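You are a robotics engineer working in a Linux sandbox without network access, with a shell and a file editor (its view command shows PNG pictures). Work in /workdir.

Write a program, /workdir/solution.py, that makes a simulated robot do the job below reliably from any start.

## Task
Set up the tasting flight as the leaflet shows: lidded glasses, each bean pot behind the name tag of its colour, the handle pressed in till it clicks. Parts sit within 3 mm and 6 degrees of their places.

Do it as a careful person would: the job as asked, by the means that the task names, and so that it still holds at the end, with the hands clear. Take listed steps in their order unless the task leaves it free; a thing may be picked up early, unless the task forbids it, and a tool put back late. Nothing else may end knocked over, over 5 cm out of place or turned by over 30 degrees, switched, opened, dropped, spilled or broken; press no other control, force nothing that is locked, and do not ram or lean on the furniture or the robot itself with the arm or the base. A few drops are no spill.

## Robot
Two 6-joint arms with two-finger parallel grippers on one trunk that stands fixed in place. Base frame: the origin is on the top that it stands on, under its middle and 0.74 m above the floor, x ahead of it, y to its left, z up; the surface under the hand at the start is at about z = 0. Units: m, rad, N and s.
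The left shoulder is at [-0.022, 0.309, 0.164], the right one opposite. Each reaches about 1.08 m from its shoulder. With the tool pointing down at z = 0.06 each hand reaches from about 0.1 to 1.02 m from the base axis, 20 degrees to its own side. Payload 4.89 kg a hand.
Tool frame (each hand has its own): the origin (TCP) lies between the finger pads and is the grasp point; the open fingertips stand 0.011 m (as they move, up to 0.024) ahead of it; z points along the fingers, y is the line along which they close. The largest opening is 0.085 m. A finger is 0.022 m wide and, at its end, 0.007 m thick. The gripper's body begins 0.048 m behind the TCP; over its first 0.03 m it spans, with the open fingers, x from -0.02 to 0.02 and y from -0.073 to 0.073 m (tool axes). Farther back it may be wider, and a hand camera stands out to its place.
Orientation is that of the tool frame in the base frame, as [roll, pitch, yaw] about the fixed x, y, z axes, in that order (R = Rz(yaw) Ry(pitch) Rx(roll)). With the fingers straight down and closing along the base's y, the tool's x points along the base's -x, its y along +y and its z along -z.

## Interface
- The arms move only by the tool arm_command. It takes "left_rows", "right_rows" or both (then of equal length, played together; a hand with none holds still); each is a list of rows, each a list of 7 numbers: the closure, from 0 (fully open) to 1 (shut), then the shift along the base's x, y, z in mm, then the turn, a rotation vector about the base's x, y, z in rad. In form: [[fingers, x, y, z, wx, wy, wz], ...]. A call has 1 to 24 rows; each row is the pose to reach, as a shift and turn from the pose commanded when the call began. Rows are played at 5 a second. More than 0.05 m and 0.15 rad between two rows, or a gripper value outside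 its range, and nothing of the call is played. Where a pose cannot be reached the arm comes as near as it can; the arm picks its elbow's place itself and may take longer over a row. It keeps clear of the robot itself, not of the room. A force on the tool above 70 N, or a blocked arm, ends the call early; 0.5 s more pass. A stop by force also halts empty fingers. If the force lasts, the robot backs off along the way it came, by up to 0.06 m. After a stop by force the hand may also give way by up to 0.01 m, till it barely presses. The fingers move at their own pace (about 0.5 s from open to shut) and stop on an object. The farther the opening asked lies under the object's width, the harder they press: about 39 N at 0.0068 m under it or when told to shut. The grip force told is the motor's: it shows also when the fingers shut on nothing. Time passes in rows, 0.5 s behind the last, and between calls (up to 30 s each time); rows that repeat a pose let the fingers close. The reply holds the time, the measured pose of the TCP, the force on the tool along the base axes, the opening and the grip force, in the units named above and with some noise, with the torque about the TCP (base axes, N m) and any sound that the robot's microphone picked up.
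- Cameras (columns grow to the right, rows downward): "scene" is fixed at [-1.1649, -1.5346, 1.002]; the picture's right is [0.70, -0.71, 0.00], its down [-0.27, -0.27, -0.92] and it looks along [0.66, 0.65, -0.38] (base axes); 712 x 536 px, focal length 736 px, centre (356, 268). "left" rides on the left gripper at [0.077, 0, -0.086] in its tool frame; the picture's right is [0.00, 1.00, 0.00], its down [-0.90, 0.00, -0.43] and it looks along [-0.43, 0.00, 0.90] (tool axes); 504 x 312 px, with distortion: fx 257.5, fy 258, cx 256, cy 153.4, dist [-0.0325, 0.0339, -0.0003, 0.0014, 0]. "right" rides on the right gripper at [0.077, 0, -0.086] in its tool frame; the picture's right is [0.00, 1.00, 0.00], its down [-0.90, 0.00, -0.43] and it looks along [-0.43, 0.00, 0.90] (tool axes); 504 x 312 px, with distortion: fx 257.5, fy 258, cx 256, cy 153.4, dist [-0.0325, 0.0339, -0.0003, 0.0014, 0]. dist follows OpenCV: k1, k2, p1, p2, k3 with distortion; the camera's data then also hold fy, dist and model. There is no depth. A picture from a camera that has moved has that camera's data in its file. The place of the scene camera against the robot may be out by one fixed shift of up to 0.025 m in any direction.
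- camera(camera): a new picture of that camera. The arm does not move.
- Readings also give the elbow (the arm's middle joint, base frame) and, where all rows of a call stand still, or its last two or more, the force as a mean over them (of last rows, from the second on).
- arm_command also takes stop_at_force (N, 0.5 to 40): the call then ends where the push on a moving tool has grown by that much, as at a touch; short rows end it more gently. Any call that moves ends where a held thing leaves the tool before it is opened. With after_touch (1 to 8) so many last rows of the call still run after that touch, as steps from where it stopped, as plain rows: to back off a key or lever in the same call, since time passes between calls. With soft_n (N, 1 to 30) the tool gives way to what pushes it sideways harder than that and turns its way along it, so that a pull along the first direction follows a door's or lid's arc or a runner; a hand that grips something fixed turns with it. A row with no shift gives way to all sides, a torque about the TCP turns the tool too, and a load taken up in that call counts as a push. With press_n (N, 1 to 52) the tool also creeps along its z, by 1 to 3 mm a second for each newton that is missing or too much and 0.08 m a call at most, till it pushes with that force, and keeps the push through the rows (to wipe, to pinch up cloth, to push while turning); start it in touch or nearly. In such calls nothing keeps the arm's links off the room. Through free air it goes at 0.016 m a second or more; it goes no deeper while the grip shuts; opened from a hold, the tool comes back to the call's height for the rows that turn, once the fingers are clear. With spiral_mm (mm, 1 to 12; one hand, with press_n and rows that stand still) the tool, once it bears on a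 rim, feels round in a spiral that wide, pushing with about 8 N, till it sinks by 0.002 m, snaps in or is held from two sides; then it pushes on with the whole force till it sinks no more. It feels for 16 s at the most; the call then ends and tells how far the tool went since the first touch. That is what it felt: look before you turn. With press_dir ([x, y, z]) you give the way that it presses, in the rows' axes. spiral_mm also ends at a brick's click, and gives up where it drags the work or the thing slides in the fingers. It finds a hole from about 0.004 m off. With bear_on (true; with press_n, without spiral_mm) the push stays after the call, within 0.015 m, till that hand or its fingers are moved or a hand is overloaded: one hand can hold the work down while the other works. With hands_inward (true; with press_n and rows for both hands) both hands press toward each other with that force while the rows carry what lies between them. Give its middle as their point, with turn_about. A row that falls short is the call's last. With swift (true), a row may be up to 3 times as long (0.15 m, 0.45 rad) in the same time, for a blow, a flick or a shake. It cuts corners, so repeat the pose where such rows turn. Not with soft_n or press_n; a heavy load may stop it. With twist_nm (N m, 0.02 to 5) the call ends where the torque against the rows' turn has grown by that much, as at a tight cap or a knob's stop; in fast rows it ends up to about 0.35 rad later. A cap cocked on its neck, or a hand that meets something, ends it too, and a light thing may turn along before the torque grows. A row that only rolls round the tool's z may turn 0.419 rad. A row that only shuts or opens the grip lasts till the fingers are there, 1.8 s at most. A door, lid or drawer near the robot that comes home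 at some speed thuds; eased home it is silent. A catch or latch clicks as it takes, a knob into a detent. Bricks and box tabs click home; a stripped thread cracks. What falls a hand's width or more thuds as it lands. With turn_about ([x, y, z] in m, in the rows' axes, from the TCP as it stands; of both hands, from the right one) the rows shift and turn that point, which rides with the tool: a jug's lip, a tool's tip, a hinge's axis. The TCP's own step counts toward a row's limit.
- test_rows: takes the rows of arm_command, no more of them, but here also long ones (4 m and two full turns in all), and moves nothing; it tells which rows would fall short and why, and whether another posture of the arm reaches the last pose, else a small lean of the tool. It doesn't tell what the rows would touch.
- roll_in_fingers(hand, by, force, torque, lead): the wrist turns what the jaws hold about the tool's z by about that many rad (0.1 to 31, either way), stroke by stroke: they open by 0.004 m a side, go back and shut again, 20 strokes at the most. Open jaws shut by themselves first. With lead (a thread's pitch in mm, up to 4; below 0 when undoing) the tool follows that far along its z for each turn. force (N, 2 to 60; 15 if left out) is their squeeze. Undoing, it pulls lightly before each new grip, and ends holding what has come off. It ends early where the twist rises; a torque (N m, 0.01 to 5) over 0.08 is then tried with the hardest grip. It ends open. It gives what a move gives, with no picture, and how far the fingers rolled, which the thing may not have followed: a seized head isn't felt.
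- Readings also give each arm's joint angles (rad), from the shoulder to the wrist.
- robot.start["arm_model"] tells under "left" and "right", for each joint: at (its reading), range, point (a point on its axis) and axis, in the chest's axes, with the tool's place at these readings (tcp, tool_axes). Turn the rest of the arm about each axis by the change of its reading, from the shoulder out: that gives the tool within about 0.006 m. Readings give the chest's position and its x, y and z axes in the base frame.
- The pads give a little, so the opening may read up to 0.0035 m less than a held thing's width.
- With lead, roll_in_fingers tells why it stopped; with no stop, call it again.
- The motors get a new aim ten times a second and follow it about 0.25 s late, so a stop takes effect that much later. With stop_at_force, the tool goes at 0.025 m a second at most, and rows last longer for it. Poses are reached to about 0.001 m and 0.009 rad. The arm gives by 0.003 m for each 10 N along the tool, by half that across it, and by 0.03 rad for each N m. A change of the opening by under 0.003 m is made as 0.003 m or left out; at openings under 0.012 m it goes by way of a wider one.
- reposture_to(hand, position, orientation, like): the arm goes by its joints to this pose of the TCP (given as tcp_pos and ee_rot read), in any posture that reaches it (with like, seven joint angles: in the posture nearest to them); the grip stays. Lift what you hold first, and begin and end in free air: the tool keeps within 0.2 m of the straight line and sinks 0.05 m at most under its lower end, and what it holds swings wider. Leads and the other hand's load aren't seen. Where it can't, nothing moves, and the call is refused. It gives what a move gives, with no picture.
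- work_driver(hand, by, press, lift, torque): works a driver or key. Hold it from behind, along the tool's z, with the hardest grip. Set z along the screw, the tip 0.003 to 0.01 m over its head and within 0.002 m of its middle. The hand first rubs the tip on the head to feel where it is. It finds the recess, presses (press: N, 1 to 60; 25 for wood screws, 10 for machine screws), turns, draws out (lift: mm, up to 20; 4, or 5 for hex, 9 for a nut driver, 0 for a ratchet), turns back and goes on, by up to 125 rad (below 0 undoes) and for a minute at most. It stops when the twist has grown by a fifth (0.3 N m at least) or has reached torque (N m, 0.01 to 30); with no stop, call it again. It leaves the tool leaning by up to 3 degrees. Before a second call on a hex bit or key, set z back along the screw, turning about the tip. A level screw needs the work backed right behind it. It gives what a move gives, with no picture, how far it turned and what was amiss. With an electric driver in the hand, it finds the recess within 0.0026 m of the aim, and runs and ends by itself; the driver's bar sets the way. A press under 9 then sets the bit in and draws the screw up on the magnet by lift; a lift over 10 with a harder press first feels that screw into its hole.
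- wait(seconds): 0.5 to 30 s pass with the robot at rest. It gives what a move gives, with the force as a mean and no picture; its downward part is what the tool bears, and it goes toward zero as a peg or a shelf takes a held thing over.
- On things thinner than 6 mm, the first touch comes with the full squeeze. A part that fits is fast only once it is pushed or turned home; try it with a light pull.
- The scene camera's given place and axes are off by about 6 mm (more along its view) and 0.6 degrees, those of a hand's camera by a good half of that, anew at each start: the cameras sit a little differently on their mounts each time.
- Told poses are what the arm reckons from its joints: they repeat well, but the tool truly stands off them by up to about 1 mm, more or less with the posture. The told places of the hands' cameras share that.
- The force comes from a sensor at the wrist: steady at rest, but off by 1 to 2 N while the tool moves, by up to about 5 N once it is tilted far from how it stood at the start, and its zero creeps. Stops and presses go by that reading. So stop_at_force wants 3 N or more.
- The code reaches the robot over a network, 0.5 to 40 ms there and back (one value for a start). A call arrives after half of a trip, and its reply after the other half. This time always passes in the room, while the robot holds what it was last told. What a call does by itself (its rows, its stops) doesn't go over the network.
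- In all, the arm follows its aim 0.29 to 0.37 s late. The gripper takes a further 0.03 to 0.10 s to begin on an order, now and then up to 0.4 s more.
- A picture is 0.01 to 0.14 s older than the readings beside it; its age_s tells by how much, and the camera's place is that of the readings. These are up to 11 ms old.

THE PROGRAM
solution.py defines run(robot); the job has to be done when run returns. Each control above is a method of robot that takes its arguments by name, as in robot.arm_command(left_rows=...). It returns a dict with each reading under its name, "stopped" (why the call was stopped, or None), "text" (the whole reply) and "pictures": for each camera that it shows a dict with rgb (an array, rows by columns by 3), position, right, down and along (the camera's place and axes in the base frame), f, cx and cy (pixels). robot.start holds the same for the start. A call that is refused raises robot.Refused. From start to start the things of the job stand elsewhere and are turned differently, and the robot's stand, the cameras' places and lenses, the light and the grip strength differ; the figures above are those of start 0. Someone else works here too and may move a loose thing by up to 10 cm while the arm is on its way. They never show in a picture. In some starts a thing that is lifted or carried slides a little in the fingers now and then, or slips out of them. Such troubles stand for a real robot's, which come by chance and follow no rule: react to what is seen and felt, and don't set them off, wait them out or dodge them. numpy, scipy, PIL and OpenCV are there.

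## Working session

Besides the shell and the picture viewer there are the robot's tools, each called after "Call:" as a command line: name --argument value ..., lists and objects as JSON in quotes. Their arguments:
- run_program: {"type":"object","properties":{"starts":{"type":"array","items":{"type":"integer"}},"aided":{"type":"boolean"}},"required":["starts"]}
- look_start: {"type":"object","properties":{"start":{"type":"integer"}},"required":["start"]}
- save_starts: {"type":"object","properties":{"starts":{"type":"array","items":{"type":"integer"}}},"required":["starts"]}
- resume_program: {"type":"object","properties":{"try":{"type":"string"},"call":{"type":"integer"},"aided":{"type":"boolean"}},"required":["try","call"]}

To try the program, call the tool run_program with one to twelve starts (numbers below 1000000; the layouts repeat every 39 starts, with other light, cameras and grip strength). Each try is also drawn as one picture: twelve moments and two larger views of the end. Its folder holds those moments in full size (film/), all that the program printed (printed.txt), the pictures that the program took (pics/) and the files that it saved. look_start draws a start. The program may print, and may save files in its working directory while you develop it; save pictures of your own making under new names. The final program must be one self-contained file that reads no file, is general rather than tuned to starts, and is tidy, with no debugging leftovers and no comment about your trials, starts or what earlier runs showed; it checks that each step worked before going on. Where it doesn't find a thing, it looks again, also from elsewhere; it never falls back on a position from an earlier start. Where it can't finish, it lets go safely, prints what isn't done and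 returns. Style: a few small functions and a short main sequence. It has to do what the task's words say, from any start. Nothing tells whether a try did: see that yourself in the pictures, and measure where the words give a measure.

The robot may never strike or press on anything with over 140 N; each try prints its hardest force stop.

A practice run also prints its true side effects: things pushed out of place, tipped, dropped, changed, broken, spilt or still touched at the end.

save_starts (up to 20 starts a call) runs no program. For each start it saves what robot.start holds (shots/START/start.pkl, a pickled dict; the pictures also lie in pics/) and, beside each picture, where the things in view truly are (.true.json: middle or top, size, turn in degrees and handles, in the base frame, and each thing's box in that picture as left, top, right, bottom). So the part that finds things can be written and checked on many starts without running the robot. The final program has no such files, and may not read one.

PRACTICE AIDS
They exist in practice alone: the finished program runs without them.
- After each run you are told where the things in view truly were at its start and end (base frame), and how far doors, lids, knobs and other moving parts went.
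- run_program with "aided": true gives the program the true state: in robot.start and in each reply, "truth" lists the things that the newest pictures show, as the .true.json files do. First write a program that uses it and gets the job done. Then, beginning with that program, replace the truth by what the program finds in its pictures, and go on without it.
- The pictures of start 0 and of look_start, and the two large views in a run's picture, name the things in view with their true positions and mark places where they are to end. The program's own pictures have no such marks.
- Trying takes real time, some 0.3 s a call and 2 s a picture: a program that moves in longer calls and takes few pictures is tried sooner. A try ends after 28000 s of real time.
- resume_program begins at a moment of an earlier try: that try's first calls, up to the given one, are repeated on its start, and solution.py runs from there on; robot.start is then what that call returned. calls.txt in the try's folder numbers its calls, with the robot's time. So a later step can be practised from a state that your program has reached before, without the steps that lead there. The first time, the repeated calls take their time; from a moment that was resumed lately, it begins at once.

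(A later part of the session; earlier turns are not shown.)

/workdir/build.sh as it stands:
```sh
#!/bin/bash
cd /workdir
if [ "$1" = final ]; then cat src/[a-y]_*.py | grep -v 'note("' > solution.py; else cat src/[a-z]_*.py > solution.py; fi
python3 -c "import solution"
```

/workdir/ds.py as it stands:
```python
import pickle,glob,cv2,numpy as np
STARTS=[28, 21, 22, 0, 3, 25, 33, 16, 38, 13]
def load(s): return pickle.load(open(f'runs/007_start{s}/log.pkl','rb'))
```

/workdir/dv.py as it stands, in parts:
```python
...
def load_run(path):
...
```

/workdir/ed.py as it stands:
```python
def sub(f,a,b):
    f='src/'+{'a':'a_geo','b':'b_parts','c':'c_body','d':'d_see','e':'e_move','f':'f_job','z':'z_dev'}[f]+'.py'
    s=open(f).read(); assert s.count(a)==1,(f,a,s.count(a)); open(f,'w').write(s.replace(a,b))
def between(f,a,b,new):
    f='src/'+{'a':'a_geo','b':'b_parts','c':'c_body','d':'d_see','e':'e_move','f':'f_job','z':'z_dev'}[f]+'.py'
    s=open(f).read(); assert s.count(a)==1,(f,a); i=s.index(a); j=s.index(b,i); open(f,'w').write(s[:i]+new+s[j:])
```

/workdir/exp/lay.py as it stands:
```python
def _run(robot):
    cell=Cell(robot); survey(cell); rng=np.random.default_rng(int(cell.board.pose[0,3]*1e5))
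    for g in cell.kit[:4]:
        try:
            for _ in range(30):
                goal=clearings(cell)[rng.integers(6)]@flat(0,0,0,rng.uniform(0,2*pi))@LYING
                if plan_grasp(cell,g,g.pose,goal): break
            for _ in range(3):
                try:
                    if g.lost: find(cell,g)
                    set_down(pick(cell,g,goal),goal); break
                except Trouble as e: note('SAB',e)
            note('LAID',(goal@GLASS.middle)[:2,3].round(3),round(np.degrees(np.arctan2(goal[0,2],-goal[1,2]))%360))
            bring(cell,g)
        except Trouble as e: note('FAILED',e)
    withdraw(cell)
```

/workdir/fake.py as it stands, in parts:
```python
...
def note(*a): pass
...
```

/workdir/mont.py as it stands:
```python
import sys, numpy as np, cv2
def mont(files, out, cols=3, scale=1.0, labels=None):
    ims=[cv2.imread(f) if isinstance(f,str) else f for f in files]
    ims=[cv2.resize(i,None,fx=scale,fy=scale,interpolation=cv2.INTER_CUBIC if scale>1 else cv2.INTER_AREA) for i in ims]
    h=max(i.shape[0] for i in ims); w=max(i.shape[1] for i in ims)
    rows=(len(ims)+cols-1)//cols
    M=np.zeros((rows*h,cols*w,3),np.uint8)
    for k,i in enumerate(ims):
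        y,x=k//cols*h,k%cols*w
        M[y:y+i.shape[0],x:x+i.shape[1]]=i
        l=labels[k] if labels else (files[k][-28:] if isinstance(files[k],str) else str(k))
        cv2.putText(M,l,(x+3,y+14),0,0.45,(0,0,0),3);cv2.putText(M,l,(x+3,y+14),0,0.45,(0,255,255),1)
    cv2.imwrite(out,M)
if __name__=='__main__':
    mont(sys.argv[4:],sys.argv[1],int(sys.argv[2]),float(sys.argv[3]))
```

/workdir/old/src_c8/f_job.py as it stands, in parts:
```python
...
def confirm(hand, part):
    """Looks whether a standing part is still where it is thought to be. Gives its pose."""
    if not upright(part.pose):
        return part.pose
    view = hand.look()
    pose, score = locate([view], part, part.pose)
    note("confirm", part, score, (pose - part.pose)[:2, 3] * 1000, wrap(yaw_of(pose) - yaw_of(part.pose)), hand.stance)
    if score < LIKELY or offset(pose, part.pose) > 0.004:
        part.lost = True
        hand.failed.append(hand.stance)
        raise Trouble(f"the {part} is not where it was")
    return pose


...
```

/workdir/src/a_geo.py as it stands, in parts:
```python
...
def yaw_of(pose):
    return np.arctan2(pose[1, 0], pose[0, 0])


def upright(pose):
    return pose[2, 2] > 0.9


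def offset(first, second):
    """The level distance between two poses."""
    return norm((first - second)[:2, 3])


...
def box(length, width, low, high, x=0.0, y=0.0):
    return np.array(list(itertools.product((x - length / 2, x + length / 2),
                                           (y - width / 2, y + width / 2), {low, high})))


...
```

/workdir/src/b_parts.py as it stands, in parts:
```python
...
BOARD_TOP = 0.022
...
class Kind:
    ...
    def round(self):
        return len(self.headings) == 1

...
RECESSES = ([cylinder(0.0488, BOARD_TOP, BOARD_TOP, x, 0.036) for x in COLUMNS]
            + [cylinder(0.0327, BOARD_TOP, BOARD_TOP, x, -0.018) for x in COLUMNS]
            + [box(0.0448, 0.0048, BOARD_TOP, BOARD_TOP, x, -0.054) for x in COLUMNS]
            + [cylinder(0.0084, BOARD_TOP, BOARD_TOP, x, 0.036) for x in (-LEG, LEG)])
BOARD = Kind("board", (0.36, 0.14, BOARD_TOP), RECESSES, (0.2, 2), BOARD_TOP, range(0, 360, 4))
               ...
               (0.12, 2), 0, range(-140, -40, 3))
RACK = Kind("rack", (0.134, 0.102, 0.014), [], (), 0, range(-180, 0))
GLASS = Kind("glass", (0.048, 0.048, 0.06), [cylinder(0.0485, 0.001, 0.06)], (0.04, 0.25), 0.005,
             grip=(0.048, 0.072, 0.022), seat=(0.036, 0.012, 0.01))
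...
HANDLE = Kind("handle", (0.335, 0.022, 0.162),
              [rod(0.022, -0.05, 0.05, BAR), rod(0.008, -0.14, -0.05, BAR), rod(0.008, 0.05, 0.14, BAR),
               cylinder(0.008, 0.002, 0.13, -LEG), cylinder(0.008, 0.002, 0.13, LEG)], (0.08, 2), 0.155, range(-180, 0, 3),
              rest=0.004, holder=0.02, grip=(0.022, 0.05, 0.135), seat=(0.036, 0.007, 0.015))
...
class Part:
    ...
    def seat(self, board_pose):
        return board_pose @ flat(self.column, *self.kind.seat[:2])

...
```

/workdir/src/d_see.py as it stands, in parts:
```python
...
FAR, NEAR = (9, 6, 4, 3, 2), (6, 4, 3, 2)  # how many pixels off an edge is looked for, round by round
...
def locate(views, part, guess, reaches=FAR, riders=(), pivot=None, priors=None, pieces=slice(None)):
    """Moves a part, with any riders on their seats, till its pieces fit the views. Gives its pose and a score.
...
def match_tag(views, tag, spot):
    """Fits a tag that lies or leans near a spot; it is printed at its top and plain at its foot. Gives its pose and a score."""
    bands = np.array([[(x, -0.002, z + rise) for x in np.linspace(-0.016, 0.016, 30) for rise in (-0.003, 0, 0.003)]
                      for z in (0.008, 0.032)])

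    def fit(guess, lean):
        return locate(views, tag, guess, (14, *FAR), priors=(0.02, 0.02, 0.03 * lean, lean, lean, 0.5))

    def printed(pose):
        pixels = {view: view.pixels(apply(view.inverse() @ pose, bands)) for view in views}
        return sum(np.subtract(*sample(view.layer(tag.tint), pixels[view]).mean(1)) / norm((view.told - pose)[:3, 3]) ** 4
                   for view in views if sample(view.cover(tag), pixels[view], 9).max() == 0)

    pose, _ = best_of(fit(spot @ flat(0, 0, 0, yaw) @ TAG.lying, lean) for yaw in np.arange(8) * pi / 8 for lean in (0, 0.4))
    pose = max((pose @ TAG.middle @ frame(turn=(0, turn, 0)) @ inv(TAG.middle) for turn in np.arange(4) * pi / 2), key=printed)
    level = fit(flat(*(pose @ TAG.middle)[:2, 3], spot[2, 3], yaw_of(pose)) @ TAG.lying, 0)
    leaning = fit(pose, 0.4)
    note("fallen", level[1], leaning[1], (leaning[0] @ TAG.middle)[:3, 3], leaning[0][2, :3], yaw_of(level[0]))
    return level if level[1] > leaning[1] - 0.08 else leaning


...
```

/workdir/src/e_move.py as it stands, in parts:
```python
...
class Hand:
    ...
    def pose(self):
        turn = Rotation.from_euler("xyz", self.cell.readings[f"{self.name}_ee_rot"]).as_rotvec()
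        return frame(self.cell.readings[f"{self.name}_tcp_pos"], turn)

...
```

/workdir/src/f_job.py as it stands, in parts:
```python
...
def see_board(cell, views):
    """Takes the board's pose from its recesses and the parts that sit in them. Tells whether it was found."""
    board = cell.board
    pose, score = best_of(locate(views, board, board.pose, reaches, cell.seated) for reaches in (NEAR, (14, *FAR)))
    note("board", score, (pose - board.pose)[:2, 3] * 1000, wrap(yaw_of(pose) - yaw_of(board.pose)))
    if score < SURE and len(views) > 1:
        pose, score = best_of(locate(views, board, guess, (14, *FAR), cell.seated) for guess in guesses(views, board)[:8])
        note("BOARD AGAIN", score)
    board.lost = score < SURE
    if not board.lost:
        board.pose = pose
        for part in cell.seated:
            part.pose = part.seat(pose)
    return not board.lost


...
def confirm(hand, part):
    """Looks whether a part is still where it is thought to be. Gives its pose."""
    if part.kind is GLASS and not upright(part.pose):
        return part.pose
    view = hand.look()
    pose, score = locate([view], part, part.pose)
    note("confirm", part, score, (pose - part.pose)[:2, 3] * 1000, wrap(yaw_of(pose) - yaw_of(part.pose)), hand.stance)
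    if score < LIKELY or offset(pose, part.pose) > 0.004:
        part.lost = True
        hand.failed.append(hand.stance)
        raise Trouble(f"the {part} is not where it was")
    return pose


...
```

View /workdir/v/a.png

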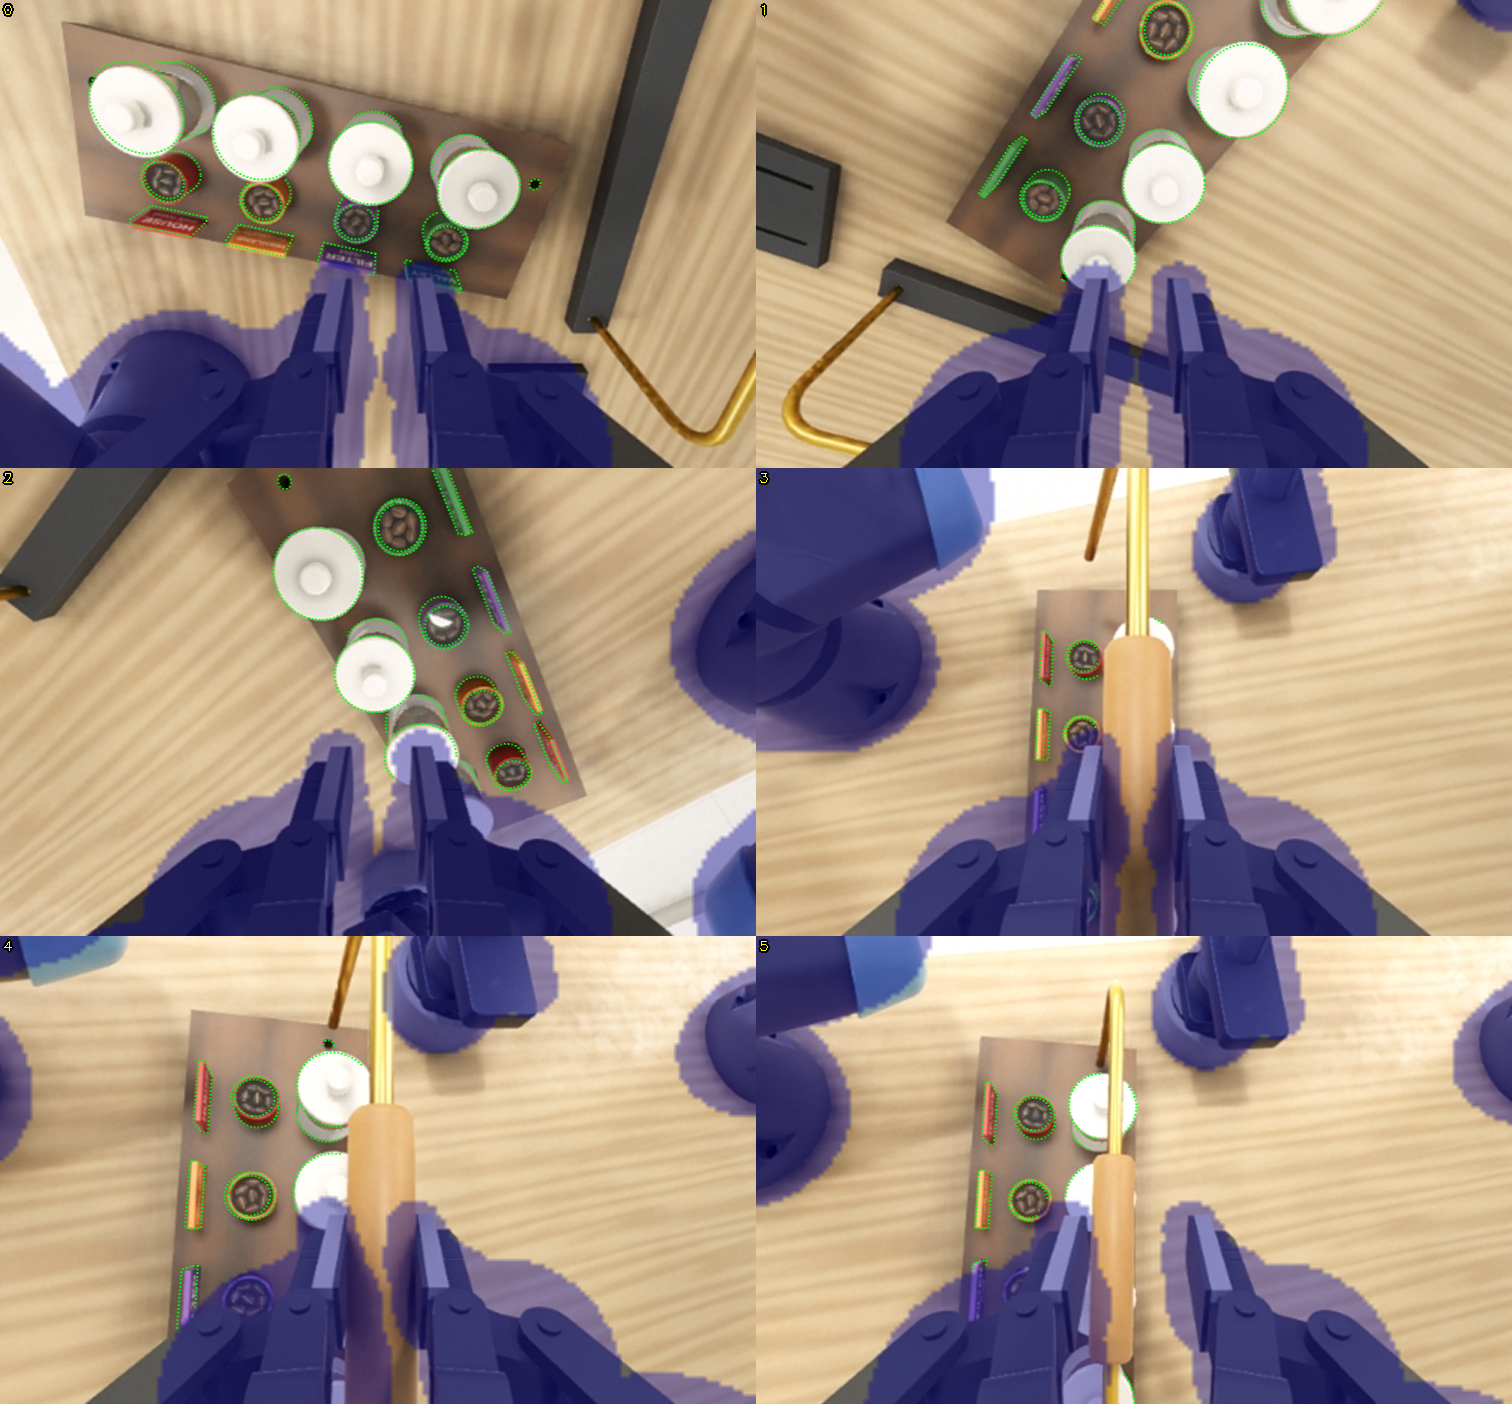

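```bash
cd /workdir && cat > t65.py <<'E'
from dv import *
import sys
BOARD.pieces=RECESSES+[box(.36,.14,0,BOARD_TOP)]
for run in sys.argv[1:]:
    V=load_run('runs/'+run)
    b0=next(v.P[0].pose for v in V[14:] if v.P[0].pose is not None)
    idx=[i for i,v in enumerate(V) if sum(p.seated for p in v.P)>=14 and v.P[0].pose is not None and offset(v.tool,v.P[0].pose)<0.15 and not v.P[-1].seated]
    R=[]
    for i in idx:
        v=V[i]; b=v.P[0]; rid=[p for p in v.P if p.seated]
        a,sa=locate([v],b,b.pose,NEAR,rid,pieces=slice(-1))
        o,so=locate([v],b,a,NEAR,pieces=slice(-1,None),priors=(.002,.002,0,0,0,.02))
        j,sj=locate([v],b,b.pose,NEAR,rid)
        t,st=locate([v],b,o,NEAR,rid,pieces=slice(-1),priors=(.02,.02,0,0,0,0))
        f=lambda p:[*(inv(b0)@p)[:2,3]*1000,yaw_of(inv(b0)@p)*1000]
        R.append([f(a)+[sa],f(o)+[so],f(j)+[sj],f(t)+[st]])
    R=np.array(R); H=np.array([V[i].l['load']==18 for i in idx])
    print(run,len(R),H.sum())
    for k,n in enumerate(('now','outline','joint','two')): print('  ',n.ljust(8),R[:,k].mean(0).round(2),R[:,k,:3].std(0).round(2),'handle',R[H,k,:3][-1:].round(1))
E
python3 t65.py 029_start42 028_start39 028_start40 028_start43 028_start46 028_start113 028_start45
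```

```text
029_start42 29 5
   now      [ 0.17  0.12 -4.4   0.84] [0.27 0.57 5.04] handle [[0.6 0.5 1.3]]
   outline  [ 0.16 -0.14 -3.53  0.88] [0.31 0.55 4.35] handle [[ 0.2  0.  -2.6]]
   joint    [ 0.14  0.   -3.89  0.83] [0.23 0.47 2.77] handle [[ 0.6  0.3 -2. ]]
   two      [ 0.18 -0.02 -3.53  0.82] [0.23 0.56 4.35] handle [[ 0.6  0.2 -2.6]]
028_start39 15 3
   now      [-0.6  -0.1   0.43  0.81] [0.38 0.55 2.17] handle [[-0.6 -0.5  3.2]]
   outline  [-0.17  0.63  0.14  0.81] [1.13 1.7  5.48] handle [[-0.6 -0.5  0.6]]
   joint    [-0.67 -0.06  0.55  0.78] [0.34 0.53 1.8 ] handle [[-0.8 -0.4  1.4]]
   two      [-0.6  -0.1   0.14  0.79] [0.41 0.56 5.48] handle [[-0.6 -0.3  0.6]]
028_start40 12 2
   now      [ 0.11 -0.3   0.48  0.79] [0.12 0.24 2.46] handle [[ 0.3 -0.   5.6]]
   outline  [0.83 0.75 0.29 0.81] [1.28 2.28 7.28] handle [[ 0.3  5.  -2.4]]
   joint    [ 0.17 -0.27  0.22  0.74] [0.14 0.25 1.9 ] handle [[ 0.2 -0.1  2.2]]
   two      [ 0.09 -0.5   0.29  0.78] [0.14 0.75 7.28] handle [[ 0.  -0.7 -2.4]]
028_start43 12 2
   now      [ 7.42 -3.06  1.13  0.82] [0.21 0.16 1.72] handle [[ 7.5 -3.   3.1]]
   outline  [ 7.29 -2.89 -1.89  0.88] [0.3  0.37 2.15] handle [[ 7.5 -3.1 -0.9]]
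   joint    [ 7.33 -2.96 -0.55  0.82] [0.14 0.16 1.08] handle [[ 7.4 -2.9  0.2]]
   two      [ 7.39 -2.86 -1.89  0.82] [0.23 0.26 2.15] handle [[ 7.5 -2.8 -0.9]]
028_start46 15 3
   now      [-0.08 -0.05  0.78  0.84] [0.25 0.33 2.79] handle [[ 0.2  0.2 -1.1]]
   outline  [-0.42  0.39  0.12  0.85] [0.43 0.98 5.91] handle [[ 0.2 -0.4  0.7]]
   joint    [-0.18 -0.01  0.37  0.83] [0.2  0.33 2.21] handle [[ 0.  -0.   0.3]]
   two      [-0.12 -0.05  0.12  0.82] [0.23 0.36 5.91] handle [[0.2 0.1 0.7]]
028_start113 12 2
   now      [1.57 1.8  6.32 0.79] [0.22 0.23 1.97] handle [[1.5 2.3 4.3]]
   outline  [1.82 0.15 5.26 0.75] [0.35 1.47 6.5 ] handle [[1.6 1.7 5.7]]
   joint    [1.58 1.76 5.89 0.76] [0.21 0.16 1.33] handle [[1.4 2.  6.2]]
   two      [1.53 1.85 5.26 0.76] [0.23 0.59 6.5 ] handle [[1.5 2.1 5.7]]
028_start45 14 4
   now      [-0.25  0.09  1.14  0.82] [0.26 0.27 2.23] handle [[-0.4  0.3  3.1]]
   outline  [ 0.35  2.27 -1.55  0.77] [1.14 2.47 3.58] handle [[-0.1  5.9 -1. ]]
   joint    [-0.17  0.12  1.02  0.74] [0.32 0.26 1.77] handle [[-0.3  0.4  2.7]]
   two      [-0.26 -0.12 -1.55  0.8 ] [0.35 0.26 3.58] handle [[-0.5  0.  -1. ]]
```

```bash
cd /workdir && python3 - <<'E'
from ed import *
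sub('b','''RACK = Kind(''','''SLAB = Kind("board", BOARD.size, [BOARD.solid], BOARD.contrast, 0, seat=(0, 0, 0))  # the board's outer edges
RACK = Kind(''')
sub('f','''    """Takes the board's pose from its recesses and the parts that sit in them. Tells whether it was found."""
    board = cell.board
''','''    """Takes the board's pose from its recesses and the parts in them, and once full from its edges too. Tells whether it was found."""
    board = cell.board
''')
sub('f','''    if not board.lost:
        board.pose = pose
        for part in cell.seated:
            part.pose = part.seat(pose)
''','''    if not board.lost:
        full = all(part.seated for part in cell.kit if part.kind is not HANDLE)
        board.pose = locate(views, board, pose, NEAR, [*cell.seated, Part(SLAB, board.tint)])[0] if full else pose
        for part in cell.seated:
            part.pose = part.seat(board.pose)
''')
sub('f','''    """Looks whether a part is still where it is thought to be. Gives its pose."""
    if part.kind is GLASS and not upright(part.pose):''','''    """Looks whether a standing part is still where it is thought to be. Gives its pose."""
    if not upright(part.pose):''')
sub('d','''        return locate(views, tag, guess, (14, *FAR), priors=(0.02, 0.02, 0.03 * lean, lean, lean, 0.5))
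''','''        pose, score = locate(views, tag, guess, (14, *FAR), priors=(0.02, 0.02, 0.03 * lean, lean, lean, 0.5))
        return pose, score * (pose[2, 1] < -0.45)
''')
sub('d','''    note("fallen"''','''    if level[1]: note("fallen"''')
E
./build.sh; sed -n '/^def set_up/,$p' src/f_job.py
```

```text
def set_up(cell, parts):
    """Brings the parts in their order, till a look over the board finds them all on their seats."""
    for _ in range(3):
        for part in parts:
            if not part.seated:
                bring(cell, part)
        if not inspect(cell.ready[0], [part for part in parts if part.kind in (LID, POT, TAG)]):
            return
        note("AUDIT", [str(part) for part in parts if not part.seated])
    raise Trouble("the parts don't stay on their seats")


def withdraw(cell):
    """Sets down what is still held and takes the hands away."""
    for hand in cell.ready:
        put_back(hand)
        with suppress(Trouble):
            park(hand)


def run(robot):
    cell = Cell(robot)
    try:
        survey(cell)
        *parts, handle = cell.kit
        set_up(cell, parts)
        bring(cell, handle)
        press_home(cell.ready[0], handle)
        set_up(cell, parts)
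        print("The tasting flight is set up.")
    except Trouble as trouble:
        print(f"Stopped: {trouble}. Not in place:", ", ".join(str(part) for part in cell.kit if not part.seated))
    withdraw(cell)
```

Call:
run_program --starts '[48,49,50,51,53,54,56,57,58,59]'

```text
start 48: the program ran to its end; ended at 1530 s after 1097 calls; force stops 0; side effects: none; picture: runs/030_start48/film.png
truly, at the start (base frame, m): flight board middle [0.21, 0.083, 0.011], turned 68.0 degrees; aroma lid middle [0.41, 0.195, 0.014], turned -78.0 degrees; red bean pot middle [0.335, -0.16, 0.016], turned -108.0 degrees; red name tag middle [0.381, -0.268, 0.023], turned -98.0 degrees; tasting glass middle [0.267, 0.43, 0.03], turned -70.0 degrees; aroma lid middle [0.509, 0.461, 0.014], turned 166.0 degrees; orange bean pot middle [0.204, -0.175, 0.016], turned 26.0 degrees; orange name tag middle [0.437, -0.276, 0.023], turned -98.0 degrees; tasting glass middle [0.403, 0.336, 0.03], turned -116.0 degrees; aroma lid middle [0.522, 0.279, 0.014], turned -113.0 degrees; purple bean pot middle [0.307, -0.307, 0.016], turned 27.0 degrees; purple name tag middle [0.39, -0.205, 0.023], turned -98.0 degrees; tasting glass middle [0.406, 0.435, 0.03], turned -126.0 degrees; aroma lid middle [0.491, 0.369, 0.014], turned -108.0 degrees; green bean pot middle [0.241, -0.248, 0.016], turned 82.0 degrees; green name tag middle [0.445, -0.212, 0.023], turned -98.0 degrees
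truly, at the end (base frame, m): flight board middle [0.21, 0.083, 0.011], turned 68.0 degrees; tasting glass middle [0.163, 0.062, 0.042], turned 132.0 degrees; aroma lid middle [0.16, 0.099, 0.052], turned -133.0 degrees; red bean pot middle [0.187, -0.022, 0.029], turned -122.0 degrees; red name tag middle [0.221, -0.035, 0.03], turned 68.0 degrees; tasting glass middle [0.184, 0.124, 0.042], turned 141.0 degrees; aroma lid middle [0.215, 0.194, 0.079], turned 40.0 degrees; orange bean pot middle [0.214, 0.044, 0.029], turned 55.0 degrees; orange name tag middle [0.247, 0.03, 0.03], turned 68.0 degrees; tasting glass middle [0.137, -0.002, 0.042], turned 49.0 degrees; aroma lid middle [0.163, 0.061, 0.079], turned -151.0 degrees; purple bean pot middle [0.244, 0.104, 0.034], turned -20.0 degrees; purple name tag middle [0.273, 0.096, 0.03], turned 69.0 degrees; tasting glass middle [0.215, 0.194, 0.042], turned 115.0 degrees; aroma lid middle [0.138, -0.003, 0.079], turned 133.0 degrees; green bean pot middle [0.264, 0.174, 0.029], turned 57.0 degrees
[118 p18] SLID glass 3.24
[167 p22] TROUBLE glass the glass slipped out of the fingers
[192 p28] STAND [ 0.36 -0.06  0.  ] True 2.24
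[653 p100] TROUBLE red tag the red tag slipped out of the fingers
[679 p106] STAND [0.34 0.02 0.  ] True 2.7
[743 p112] STAND [ 0.36 -0.09  0.  ] True 2.32
[762 p112] TROUBLE red tag the red tag slipped out of the fingers
[787 p118] STAND [ 0.31 -0.15  0.  ] True 2.33
[849 p124] STAND [0.38 0.11 0.  ] True 3.35
[1205 p167] TROUBLE handle the handle did not go in
[1276 p178] TROUBLE handle the handle did not go in
[1346 p189] TROUBLE handle the handle did not go in
[1349 p190] TROUBLE handle the handle is not over its seat
[1386 p194] TROUBLE handle the handle is not over its seat
[1431 p199] TROUBLE handle the right hand met nothing on its way down
[1445 p201] TROUBLE handle the right hand met nothing on its way down
[1460 p203] TROUBLE handle the right hand met nothing on its way down
[1474 p205] TROUBLE handle the right hand met nothing on its way down
[1488 p207] TROUBLE handle the right hand met nothing on its way down
Stopped: the handle could not be put in place. Not in place: handle
left 1 real 3165 cpu 121 sim 1530.0

start 49: the program ran to its end; ended at 818 s after 598 calls; force stops 0; side effects: none; picture: runs/030_start49/film.png
truly, at the start (base frame, m): flight board middle [0.299, -0.001, 0.011], turned -97.0 degrees; tasting glass middle [0.124, 0.194, 0.03], turned -81.0 degrees; aroma lid middle [0.399, 0.254, 0.014], turned -93.0 degrees; red bean pot middle [0.293, -0.253, 0.016], turned -95.0 degrees; red name tag middle [0.393, -0.313, 0.023], turned -88.0 degrees; tasting glass middle [0.136, 0.303, 0.03], turned -122.0 degrees; aroma lid middle [0.303, 0.381, 0.014], turned -96.0 degrees; orange bean pot middle [0.116, -0.121, 0.016], turned -2.0 degrees; orange name tag middle [0.449, -0.312, 0.023], turned -88.0 degrees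; tasting glass middle [0.315, 0.283, 0.03], turned -64.0 degrees; aroma lid middle [0.477, 0.253, 0.014], turned -84.0 degrees; purple bean pot middle [0.317, -0.348, 0.016], turned 16.0 degrees; purple name tag middle [0.391, -0.249, 0.023], turned -88.0 degrees; tasting glass middle [0.211, 0.233, 0.03], turned -88.0 degrees; aroma lid middle [0.464, 0.416, 0.014], turned -82.0 degrees; green bean pot middle [0.159, -0.249, 0.016], turned 77.0 degrees
truly, at the end (base frame, m): flight board middle [0.299, 0.006, 0.011], turned -97.0 degrees; tasting glass middle [0.33, -0.033, 0.042], turned -81.0 degrees; aroma lid middle [0.331, -0.033, 0.079], turned -159.0 degrees; red bean pot middle [0.294, 0.112, 0.029], turned -41.0 degrees; red name tag middle [0.258, 0.116, 0.03], turned -96.0 degrees; tasting glass middle [0.339, 0.037, 0.042], turned -172.0 degrees; aroma lid middle [0.34, 0.036, 0.079], turned 153.0 degrees; orange bean pot middle [0.286, 0.042, 0.029], turned 95.0 degrees; orange name tag middle [0.249, 0.047, 0.03], turned -97.0 degrees; tasting glass middle [0.347, 0.106, 0.042], turned -60.0 degrees; aroma lid middle [0.347, 0.106, 0.079], turned -128.0 degrees; purple bean pot middle [0.278, -0.027, 0.029], turned -162.0 degrees; purple name tag middle [0.242, -0.022, 0.03], turned -97.0 degrees; tasting glass middle [0.323, -0.103, 0.042], turned -110.0 degrees; aroma lid middle [0.323, -0.102, 0.079], turned -149.0 degrees; green bean pot middle [0.27, -0.097, 0.029], turned 154.0 degrees
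[790 p121] PRESSED snap [ 0.3599  0.3841 -1.7833] [-9.0, -8.5, 51.3]
The tasting flight is set up.
left 0 real 1592 cpu 57 sim 817.9

start 50: the program ran to its end; ended at 764 s after 594 calls; force stops 0; side effects: none; picture: runs/030_start50/film.png
truly, at the start (base frame, m): flight board middle [0.263, -0.065, 0.011], turned 67.0 degrees; tasting glass middle [0.21, 0.168, 0.03], turned -60.0 degrees; aroma lid middle [0.383, 0.238, 0.014], turned -61.0 degrees; red bean pot middle [0.393, -0.3, 0.016], turned -41.0 degrees; red name tag middle [0.474, -0.342, 0.023], turned -79.0 degrees; tasting glass middle [0.1, 0.21, 0.03], turned -103.0 degrees; orange bean pot middle [0.288, -0.317, 0.016], turned -23.0 degrees; orange name tag middle [0.529, -0.332, 0.023], turned -79.0 degrees; tasting glass middle [0.283, 0.221, 0.03], turned -90.0 degrees; aroma lid middle [0.56, 0.146, 0.014], turned -99.0 degrees; purple bean pot middle [0.415, -0.396, 0.016], turned 41.0 degrees; purple name tag middle [0.462, -0.279, 0.023], turned -79.0 degrees; aroma lid middle [0.466, 0.247, 0.014], turned 76.0 degrees; green bean pot middle [0.249, -0.392, 0.016], turned 66.0 degrees; green name tag middle [0.517, -0.269, 0.023], turned -79.0 degrees; carry handle middle [0.472, -0.004, 0.085], turned -79.0 degrees
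truly, at the end (base frame, m): flight board middle [0.262, -0.067, 0.011], turned 67.0 degrees; tasting glass middle [0.271, 0.043, 0.042], turned -76.0 degrees; aroma lid middle [0.271, 0.044, 0.079], turned -108.0 degrees; red bean pot middle [0.237, -0.171, 0.029], turned -74.0 degrees; red name tag middle [0.271, -0.184, 0.03], turned 67.0 degrees; tasting glass middle [0.188, -0.149, 0.042], turned 160.0 degrees; aroma lid middle [0.215, -0.085, 0.079], turned 157.0 degrees; orange bean pot middle [0.264, -0.106, 0.029], turned -55.0 degrees; orange name tag middle [0.298, -0.12, 0.03], turned 67.0 degrees; tasting glass middle [0.215, -0.085, 0.042], turned -99.0 degrees; aroma lid middle [0.188, -0.149, 0.079], turned -137.0 degrees; purple bean pot middle [0.292, -0.042, 0.029], turned 10.0 degrees; purple name tag middle [0.326, -0.056, 0.03], turned 67.0 degrees; tasting glass middle [0.243, -0.021, 0.042], turned -126.0 degrees; aroma lid middle [0.243, -0.021, 0.079], turned 0.0 degrees; green bean pot middle [0.32, 0.023, 0.029], turned 52.0 degrees
[116 p15] TROUBLE glass the glass is not where it was
[740 p122] PRESSED snap [ 0.1935 -0.2542 -1.9833] [-6.0, -9.4, 52.2]
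The tasting flight is set up.
left 0 real 1479 cpu 58 sim 764.2

start 51: the program ran to its end; ended at 779 s after 584 calls; force stops 0; side effects: none; picture: runs/030_start51/film.png
truly, at the start (base frame, m): flight board middle [0.271, -0.045, 0.011], turned -79.0 degrees; aroma lid middle [0.251, 0.245, 0.014], turned 23.0 degrees; red bean pot middle [0.321, -0.279, 0.016], turned -88.0 degrees; red name tag middle [0.399, -0.338, 0.023], turned -77.0 degrees; tasting glass middle [0.037, 0.258, 0.03], turned -86.0 degrees; aroma lid middle [0.235, 0.361, 0.014], turned -59.0 degrees; orange name tag middle [0.453, -0.325, 0.023], turned -77.0 degrees; aroma lid middle [0.339, 0.221, 0.014], turned -90.0 degrees; purple bean pot middle [0.321, -0.367, 0.016], turned 10.0 degrees; purple name tag middle [0.384, -0.275, 0.023], turned -77.0 degrees; aroma lid middle [0.347, 0.337, 0.014], turned -73.0 degrees; green bean pot middle [0.237, -0.336, 0.016], turned 107.0 degrees; green name tag middle [0.439, -0.263, 0.023], turned -77.0 degrees; carry handle middle [0.385, 0.0, 0.085], turned -77.0 degrees
truly, at the end (base frame, m): flight board middle [0.271, -0.044, 0.011], turned -79.0 degrees; tasting glass middle [0.313, -0.072, 0.042], turned 124.0 degrees; aroma lid middle [0.313, -0.072, 0.079], turned 11.0 degrees; red bean pot middle [0.235, 0.056, 0.029], turned -91.0 degrees; red name tag middle [0.199, 0.048, 0.03], turned -79.0 degrees; tasting glass middle [0.3, -0.003, 0.042], turned -106.0 degrees; aroma lid middle [0.288, 0.066, 0.079], turned -87.0 degrees; orange bean pot middle [0.248, -0.014, 0.029], turned 89.0 degrees; orange name tag middle [0.212, -0.02, 0.03], turned -79.0 degrees; tasting glass middle [0.326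, -0.141, 0.042], turned -61.0 degrees; aroma lid middle [0.3, -0.003, 0.079], turned 10.0 degrees; purple name tag middle [0.225, -0.088, 0.03], turned -80.0 degrees; tasting glass middle [0.287, 0.065, 0.042], turned -165.0 degrees; aroma lid middle [0.326, -0.141, 0.079], turned -122.0 degrees; green name tag middle [0.238, -0.157, 0.03], turned -79.0 degrees; carry handle middle [0.307, -0.038, 0.087], turned -79.0 degrees
[477 p73] SLID orange pot 2.98
[752 p119] PRESSED snap [ 0.2785  0.0417 -1.4833] [-10.0, -7.7, 51.4]
The tasting flight is set up.
left 0 real 1507 cpu 58 sim 778.9

start 53: the program ran to its end; ended at 804 s after 607 calls; force stops 0; side effects: none; picture: runs/030_start53/film.png
truly, at the start (base frame, m): flight board middle [0.269, 0.008, 0.011], turned -123.0 degrees; tasting glass middle [0.216, 0.246, 0.03], turned -97.0 degrees; aroma lid middle [0.418, 0.248, 0.014], turned -74.0 degrees; red bean pot middle [0.318, -0.273, 0.016], turned -57.0 degrees; red name tag middle [0.414, -0.324, 0.023], turned -88.0 degrees; tasting glass middle [0.137, 0.242, 0.03], turned -108.0 degrees; aroma lid middle [0.363, 0.389, 0.014], turned -122.0 degrees; orange bean pot middle [0.202, -0.232, 0.016], turned -14.0 degrees; orange name tag middle [0.47, -0.322, 0.023], turned -88.0 degrees; tasting glass middle [0.295, 0.274, 0.03], turned -85.0 degrees; aroma lid middle [0.526, 0.268, 0.014], turned -54.0 degrees; purple bean pot middle [0.348, -0.369, 0.016], turned 27.0 degrees; purple name tag middle [0.411, -0.261, 0.023], turned -88.0 degrees; tasting glass middle [0.253, 0.377, 0.03], turned -121.0 degrees; aroma lid middle [0.524, 0.359, 0.014], turned -111.0 degrees; green bean pot middle [0.2, -0.323, 0.016],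 turned 140.0 degrees
truly, at the end (base frame, m): flight board middle [0.269, 0.008, 0.011], turned -123.0 degrees; tasting glass middle [0.318, 0.017, 0.042], turned -85.0 degrees; aroma lid middle [0.356, 0.076, 0.079], turned -85.0 degrees; red bean pot middle [0.313, 0.105, 0.029], turned -45.0 degrees; tasting glass middle [0.241, -0.1, 0.042], turned -141.0 degrees; aroma lid middle [0.319, 0.017, 0.079], turned 100.0 degrees; orange bean pot middle [0.274, 0.046, 0.029], turned 23.0 degrees; tasting glass middle [0.28, -0.041, 0.042], turned -104.0 degrees; aroma lid middle [0.28, -0.041, 0.079], turned -110.0 degrees; purple bean pot middle [0.235, -0.012, 0.029], turned 176.0 degrees; tasting glass middle [0.357, 0.075, 0.042], turned 168.0 degrees; aroma lid middle [0.242, -0.1, 0.079], turned 125.0 degrees; green bean pot middle [0.197, -0.07, 0.029], turned -135.0 degrees; carry handle middle [0.299, -0.012, 0.087], turned 57.0 degrees
[779 p122] PRESSED snap [ 0.1041  0.1627 -1.5833] [-9.0, -8.9, 52.7]
The tasting flight is set up.
left 0 real 1588 cpu 57 sim 804.3

start 54: the program ran to its end; ended at 763 s after 569 calls; force stops 0; side effects: none; picture: runs/030_start54/film.png
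truly, at the start (base frame, m): flight board middle [0.359, -0.049, 0.011], turned -73.0 degrees; tasting glass middle [0.155, 0.075, 0.03], turned -68.0 degrees; aroma lid middle [0.375, 0.219, 0.014], turned -66.0 degrees; red bean pot middle [0.376, -0.288, 0.016], turned -73.0 degrees; red name tag middle [0.473, -0.343, 0.023], turned -78.0 degrees; tasting glass middle [0.164, 0.288, 0.03], turned -99.0 degrees; aroma lid middle [0.355, 0.318, 0.014], turned -81.0 degrees; orange bean pot middle [0.233, -0.229, 0.016], turned -44.0 degrees; orange name tag middle [0.527, -0.331, 0.023], turned -78.0 degrees; tasting glass middle [0.178, 0.186, 0.03], turned -69.0 degrees; aroma lid middle [0.47, 0.236, 0.014], turned -91.0 degrees; purple bean pot middle [0.405, -0.397, 0.016], turned 23.0 degrees; purple name tag middle [0.46, -0.28, 0.023], turned -78.0 degrees; tasting glass middle [0.281, 0.252, 0.03], turned -113.0 degrees; aroma lid middle [0.445, 0.31, 0.014], turned -62.0 degrees; green bean pot middle [0.352, -0.406, 0.016], turned -156.0 degrees
truly, at the end (base frame, m): flight board middle [0.359, -0.049, 0.011], turned -73.0 degrees; tasting glass middle [0.364, 0.061, 0.042], turned 31.0 degrees; aroma lid middle [0.425, -0.14, 0.079], turned -79.0 degrees; red bean pot middle [0.312, 0.046, 0.029], turned -62.0 degrees; red name tag middle [0.277, 0.036, 0.03], turned -73.0 degrees; tasting glass middle [0.383, -0.006, 0.042], turned 127.0 degrees; aroma lid middle [0.404, -0.073, 0.079], turned -117.0 degrees; orange bean pot middle [0.333, -0.021, 0.029], turned 73.0 degrees; orange name tag middle [0.298, -0.032, 0.03], turned -73.0 degrees; tasting glass middle [0.404, -0.073, 0.042], turned -120.0 degrees; aroma lid middle [0.363, 0.062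, 0.079], turned -81.0 degrees; purple bean pot middle [0.353, -0.088, 0.029], turned 28.0 degrees; purple name tag middle [0.318, -0.099, 0.03], turned -73.0 degrees; tasting glass middle [0.424, -0.14, 0.042], turned -122.0 degrees; aroma lid middle [0.383, -0.005, 0.079], turned -90.0 degrees; green bean pot middle [0.373, -0.155, 0.029], turned -104.0 degrees
[199 p27] TROUBLE glass the glass is not where it was
[737 p123] PRESSED snap [ 0.0148  0.2529 -1.4833] [-9.7, -5.3, 52.4]
The tasting flight is set up.
left 0 real 1459 cpu 60 sim 763.2

start 56: the program ran to its end; ended at 842 s after 610 calls; force stops 0; side effects: none; picture: runs/030_start56/film.png
truly, at the start (base frame, m): flight board middle [0.272, -0.043, 0.011], turned 107.0 degrees; tasting glass middle [0.214, 0.199, 0.03], turned -79.0 degrees; aroma lid middle [0.418, 0.209, 0.014], turned -76.0 degrees; red bean pot middle [0.33, -0.302, 0.016], turned -87.0 degrees; red name tag middle [0.423, -0.393, 0.023], turned -87.0 degrees; tasting glass middle [0.163, 0.291, 0.03], turned -99.0 degrees; aroma lid middle [0.391, 0.302, 0.014], turned -75.0 degrees; orange bean pot middle [0.274, -0.319, 0.016], turned -53.0 degrees; orange name tag middle [0.479, -0.39, 0.023], turned -87.0 degrees; tasting glass middle [0.334, 0.2, 0.03], turned -111.0 degrees; aroma lid middle [0.506, 0.208, 0.014], turned -91.0 degrees; purple bean pot middle [0.343, -0.382, 0.016], turned 40.0 degrees; purple name tag middle [0.42, -0.329, 0.023], turned -87.0 degrees; tasting glass middle [0.241, 0.278, 0.03], turned -103.0 degrees; aroma lid middle [0.514, 0.313, 0.014], turned -88.0 degrees; green bean pot middle [0.169, -0.347, 0.016], turned 92.0 degrees
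truly, at the end (base frame, m): flight board middle [0.269, -0.048, 0.011], turned 107.0 degrees; tasting glass middle [0.204, 0.042, 0.042], turned -47.0 degrees; aroma lid middle [0.246, -0.091, 0.079], turned -115.0 degrees; red bean pot middle [0.318, -0.143, 0.029], turned -80.0 degrees; tasting glass middle [0.246, -0.092, 0.042], turned -105.0 degrees; aroma lid middle [0.225, -0.025, 0.079], turned -141.0 degrees; orange bean pot middle [0.297, -0.076, 0.029], turned -38.0 degrees; tasting glass middle [0.225, -0.025, 0.042], turned -61.0 degrees; aroma lid middle [0.267, -0.158, 0.079], turned -141.0 degrees; purple bean pot middle [0.276, -0.009, 0.029], turned 74.0 degrees; tasting glass middle [0.266, -0.158, 0.042], turned -107.0 degrees; aroma lid middle [0.204, 0.043, 0.079], turned -149.0 degrees; green bean pot middle [0.254, 0.058, 0.029], turned 88.0 degrees; carry handle middle [0.235, -0.059, 0.087], turned -73.0 degrees
[216 p33] TROUBLE glass the glass is not where it was
[818 p123] PRESSED snap [ 0.3322  0.1967 -1.7833] [-5.7, -7.9, 52.0]
The tasting flight is set up.
left 0 real 1667 cpu 58 sim 841.5

start 57: the program ran to its end; ended at 779 s after 569 calls; force stops 0; side effects: none; picture: runs/030_start57/film.png
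truly, at the start (base frame, m): flight board middle [0.261, 0.154, 0.011], turned -103.0 degrees; tasting glass middle [0.274, 0.434, 0.03], turned -122.0 degrees; aroma lid middle [0.424, 0.417, 0.014], turned -88.0 degrees; red name tag middle [0.373, -0.166, 0.023], turned -94.0 degrees; tasting glass middle [0.167, 0.518, 0.03], turned -131.0 degrees; aroma lid middle [0.437, 0.535, 0.014], turned -99.0 degrees; orange name tag middle [0.429, -0.17, 0.023], turned -94.0 degrees; tasting glass middle [0.356, 0.43, 0.03], turned -97.0 degrees; aroma lid middle [0.499, 0.397, 0.014], turned -88.0 degrees; purple bean pot middle [0.287, -0.195, 0.016], turned 16.0 degrees; purple name tag middle [0.377, -0.103, 0.023], turned -94.0 degrees; tasting glass middle [0.355, 0.531, 0.03], turned -79.0 degrees; aroma lid middle [0.519, 0.552, 0.014], turned -120.0 degrees; green name tag middle [0.433, -0.106, 0.023], turned -94.0 degrees; carry handle middle [0.457, 0.161, 0.085], turned -94.0 degrees; leaflet middle [0.697, 0.53, 0.133], turned -103.0 degrees
truly, at the end (base frame, m): flight board middle [0.251, 0.157, 0.011], turned -102.0 degrees; tasting glass middle [0.279, 0.116, 0.042], turned 111.0 degrees; aroma lid middle [0.294, 0.184, 0.079], turned 148.0 degrees; red bean pot middle [0.256, 0.263, 0.029], turned 22.0 degrees; red name tag middle [0.22, 0.271, 0.03], turned -102.0 degrees; tasting glass middle [0.308, 0.253, 0.042], turned 76.0 degrees; aroma lid middle [0.279, 0.115, 0.079], turned 136.0 degrees; orange bean pot middle [0.241, 0.194, 0.029], turned -23.0 degrees; tasting glass middle [0.294, 0.184, 0.042], turned -146.0 degrees; aroma lid middle [0.307, 0.253, 0.079], turned -39.0 degrees; purple bean pot middle [0.227, 0.126, 0.029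], turned 47.0 degrees; tasting glass middle [0.265, 0.048, 0.042], turned 157.0 degrees; aroma lid middle [0.265, 0.047, 0.079], turned 153.0 degrees; green bean pot middle [0.213, 0.058, 0.029], turned 69.0 degrees; carry handle middle [0.286, 0.15, 0.087], turned -102.0 degrees
[194 p28] TROUBLE glass the glass is not where it was
[749 p123] PRESSED snap [-0.3326  0.1402 -2.0833] [-6.6, -10.2, 51.6]
The tasting flight is set up.
left 0 real 1529 cpu 59 sim 778.7

start 58: the program ran to its end; ended at 1166 s after 789 calls; force stops 0; side effects: none; picture: runs/030_start58/film.png
truly, at the start (base frame, m): flight board middle [0.239, 0.049, 0.011], turned 99.0 degrees; tasting glass middle [0.2, 0.275, 0.03], turned -91.0 degrees; aroma lid middle [0.401, 0.298, 0.014], turned -172.0 degrees; red bean pot middle [0.387, -0.169, 0.016], turned -78.0 degrees; red name tag middle [0.465, -0.283, 0.023], turned -80.0 degrees; tasting glass middle [0.12, 0.28, 0.03], turned -93.0 degrees; aroma lid middle [0.342, 0.405, 0.014], turned -62.0 degrees; orange bean pot middle [0.285, -0.176, 0.016], turned -24.0 degrees; orange name tag middle [0.521, -0.274, 0.023], turned -80.0 degrees; tasting glass middle [0.323, 0.27, 0.03], turned -89.0 degrees; aroma lid middle [0.48, 0.302, 0.014], turned -84.0 degrees; purple bean pot middle [0.286, -0.258, 0.016], turned 8.0 degrees; purple name tag middle [0.455, -0.22, 0.023], turned -80.0 degrees; tasting glass middle [0.25, 0.388, 0.03], turned -99.0 degrees; aroma lid middle [0.424, 0.425, 0.014], turned -90.0 degrees; green bean pot middle [0.399, -0.328, 0.016], turned 70.0 degrees
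truly, at the end (base frame, m): flight board middle [0.238, 0.048, 0.011], turned 99.0 degrees; tasting glass middle [0.187, 0.146, 0.042], turned -96.0 degrees; aroma lid middle [0.198, 0.077, 0.079], turned 137.0 degrees; red bean pot middle [0.271, -0.053, 0.029], turned -30.0 degrees; red name tag middle [0.307, -0.048, 0.03], turned -81.0 degrees; tasting glass middle [0.198, 0.077, 0.042], turned -144.0 degrees; aroma lid middle [0.188, 0.146, 0.079], turned -155.0 degrees; orange bean pot middle [0.261, 0.016, 0.029], turned -92.0 degrees; orange name tag middle [0.297, 0.022, 0.03], turned 99.0 degrees; tasting glass middle [0.208, 0.008, 0.042], turned -163.0 degrees; aroma lid middle [0.219, -0.061, 0.079], turned -161.0 degrees; purple bean pot middle [0.25, 0.085, 0.029], turned -48.0 degrees; purple name tag middle [0.286, 0.091, 0.03], turned 99.0 degrees; tasting glass middle [0.219, -0.061, 0.042], turned -158.0 degrees; aroma lid middle [0.209, 0.008, 0.079], turned 174.0 degrees; green bean pot middle [0.239, 0.154, 0.029], turned 87.0 degrees
[544 p89] TROUBLE red tag the red tag slipped out of the fingers
[572 p95] STAND [0.37   0.02   0.0035] False 4.44
[647 p101] STAND [0.57 0.06 0.  ] True 2.95
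[917 p126] TROUBLE green tag the green tag did not go in
[924 p127] TROUBLE green tag the right hand did not arrive: stopped in row 9 (right hand): the force on the tool changed by as much as was asked; the 
[956 p133] STAND [ 0.39 -0.1   0.  ] True 2.36
[1141 p150] PRESSED snap [-0.2004  0.0449 -1.4833] [-7.6, 10.4, 50.6]
The tasting flight is set up.
left 0 real 2248 cpu 105 sim 1165.9

start 59: the program ran to its end; ended at 776 s after 598 calls; force stops 0; side effects: none; picture: runs/030_start59/film.png
truly, at the start (base frame, m): flight board middle [0.27, 0.059, 0.011], turned -102.0 degrees; aroma lid middle [0.459, 0.275, 0.014], turned -104.0 degrees; red bean pot middle [0.247, -0.208, 0.016], turned -89.0 degrees; red name tag middle [0.301, -0.284, 0.023], turned -104.0 degrees; aroma lid middle [0.473, 0.35, 0.014], turned -82.0 degrees; orange bean pot middle [0.072, -0.063, 0.016], turned -15.0 degrees; orange name tag middle [0.355, -0.298, 0.023], turned -104.0 degrees; tasting glass middle [0.382, 0.281, 0.03], turned -122.0 degrees; aroma lid middle [0.546, 0.25, 0.014], turned -83.0 degrees; purple bean pot middle [0.228, -0.269, 0.016], turned 15.0 degrees; purple name tag middle [0.316, -0.222, 0.023], turned -104.0 degrees; tasting glass middle [0.395, 0.362, 0.03], turned -91.0 degrees; green bean pot middle [0.028, -0.172, 0.016], turned 76.0 degrees; green name tag middle [0.37, -0.235, 0.023], turned -104.0 degrees; carry handle middle [0.44, 0.023, 0.085], turned -104.0 degrees; leaflet middle [0.723, 0.252, 0.133], turned -98.0 degrees
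truly, at the end (base frame, m): flight board middle [0.269, 0.057, 0.011], turned -102.0 degrees; tasting glass middle [0.312, 0.083, 0.042], turned -115.0 degrees; aroma lid middle [0.311, 0.083, 0.079], turned 139.0 degrees; red bean pot middle [0.275, 0.163, 0.029], turned -47.0 degrees; red name tag middle [0.238, 0.17, 0.03], turned -103.0 degrees; tasting glass middle [0.282, -0.054, 0.042], turned 118.0 degrees; aroma lid middle [0.326, 0.152, 0.079], turned -124.0 degrees; orange bean pot middle [0.259, 0.095, 0.029], turned -152.0 degrees; orange name tag middle [0.223, 0.102, 0.03], turned -102.0 degrees; tasting glass middle [0.327, 0.152, 0.042], turned 173.0 degrees; aroma lid middle [0.282, -0.054, 0.079], turned -147.0 degrees; purple bean pot middle [0.244, 0.026, 0.029], turned 47.0 degrees; purple name tag middle [0.209, 0.035, 0.03], turned -102.0 degrees; tasting glass middle [0.296, 0.015, 0.042], turned 173.0 degrees; aroma lid middle [0.296, 0.015, 0.079], turned 144.0 degrees; green bean pot middle [0.229, -0.042, 0.029], turned -48.0 degrees
[328 p52] TROUBLE lid the lid slipped out of the fingers
[466 p76] SLID orange pot 2.76
[749 p123] PRESSED snap [ 0.2807  0.4031 -1.3833] [-8.5, -10.0, 51.5]
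The tasting flight is set up.
left 0 real 1520 cpu 57 sim 776.1
```

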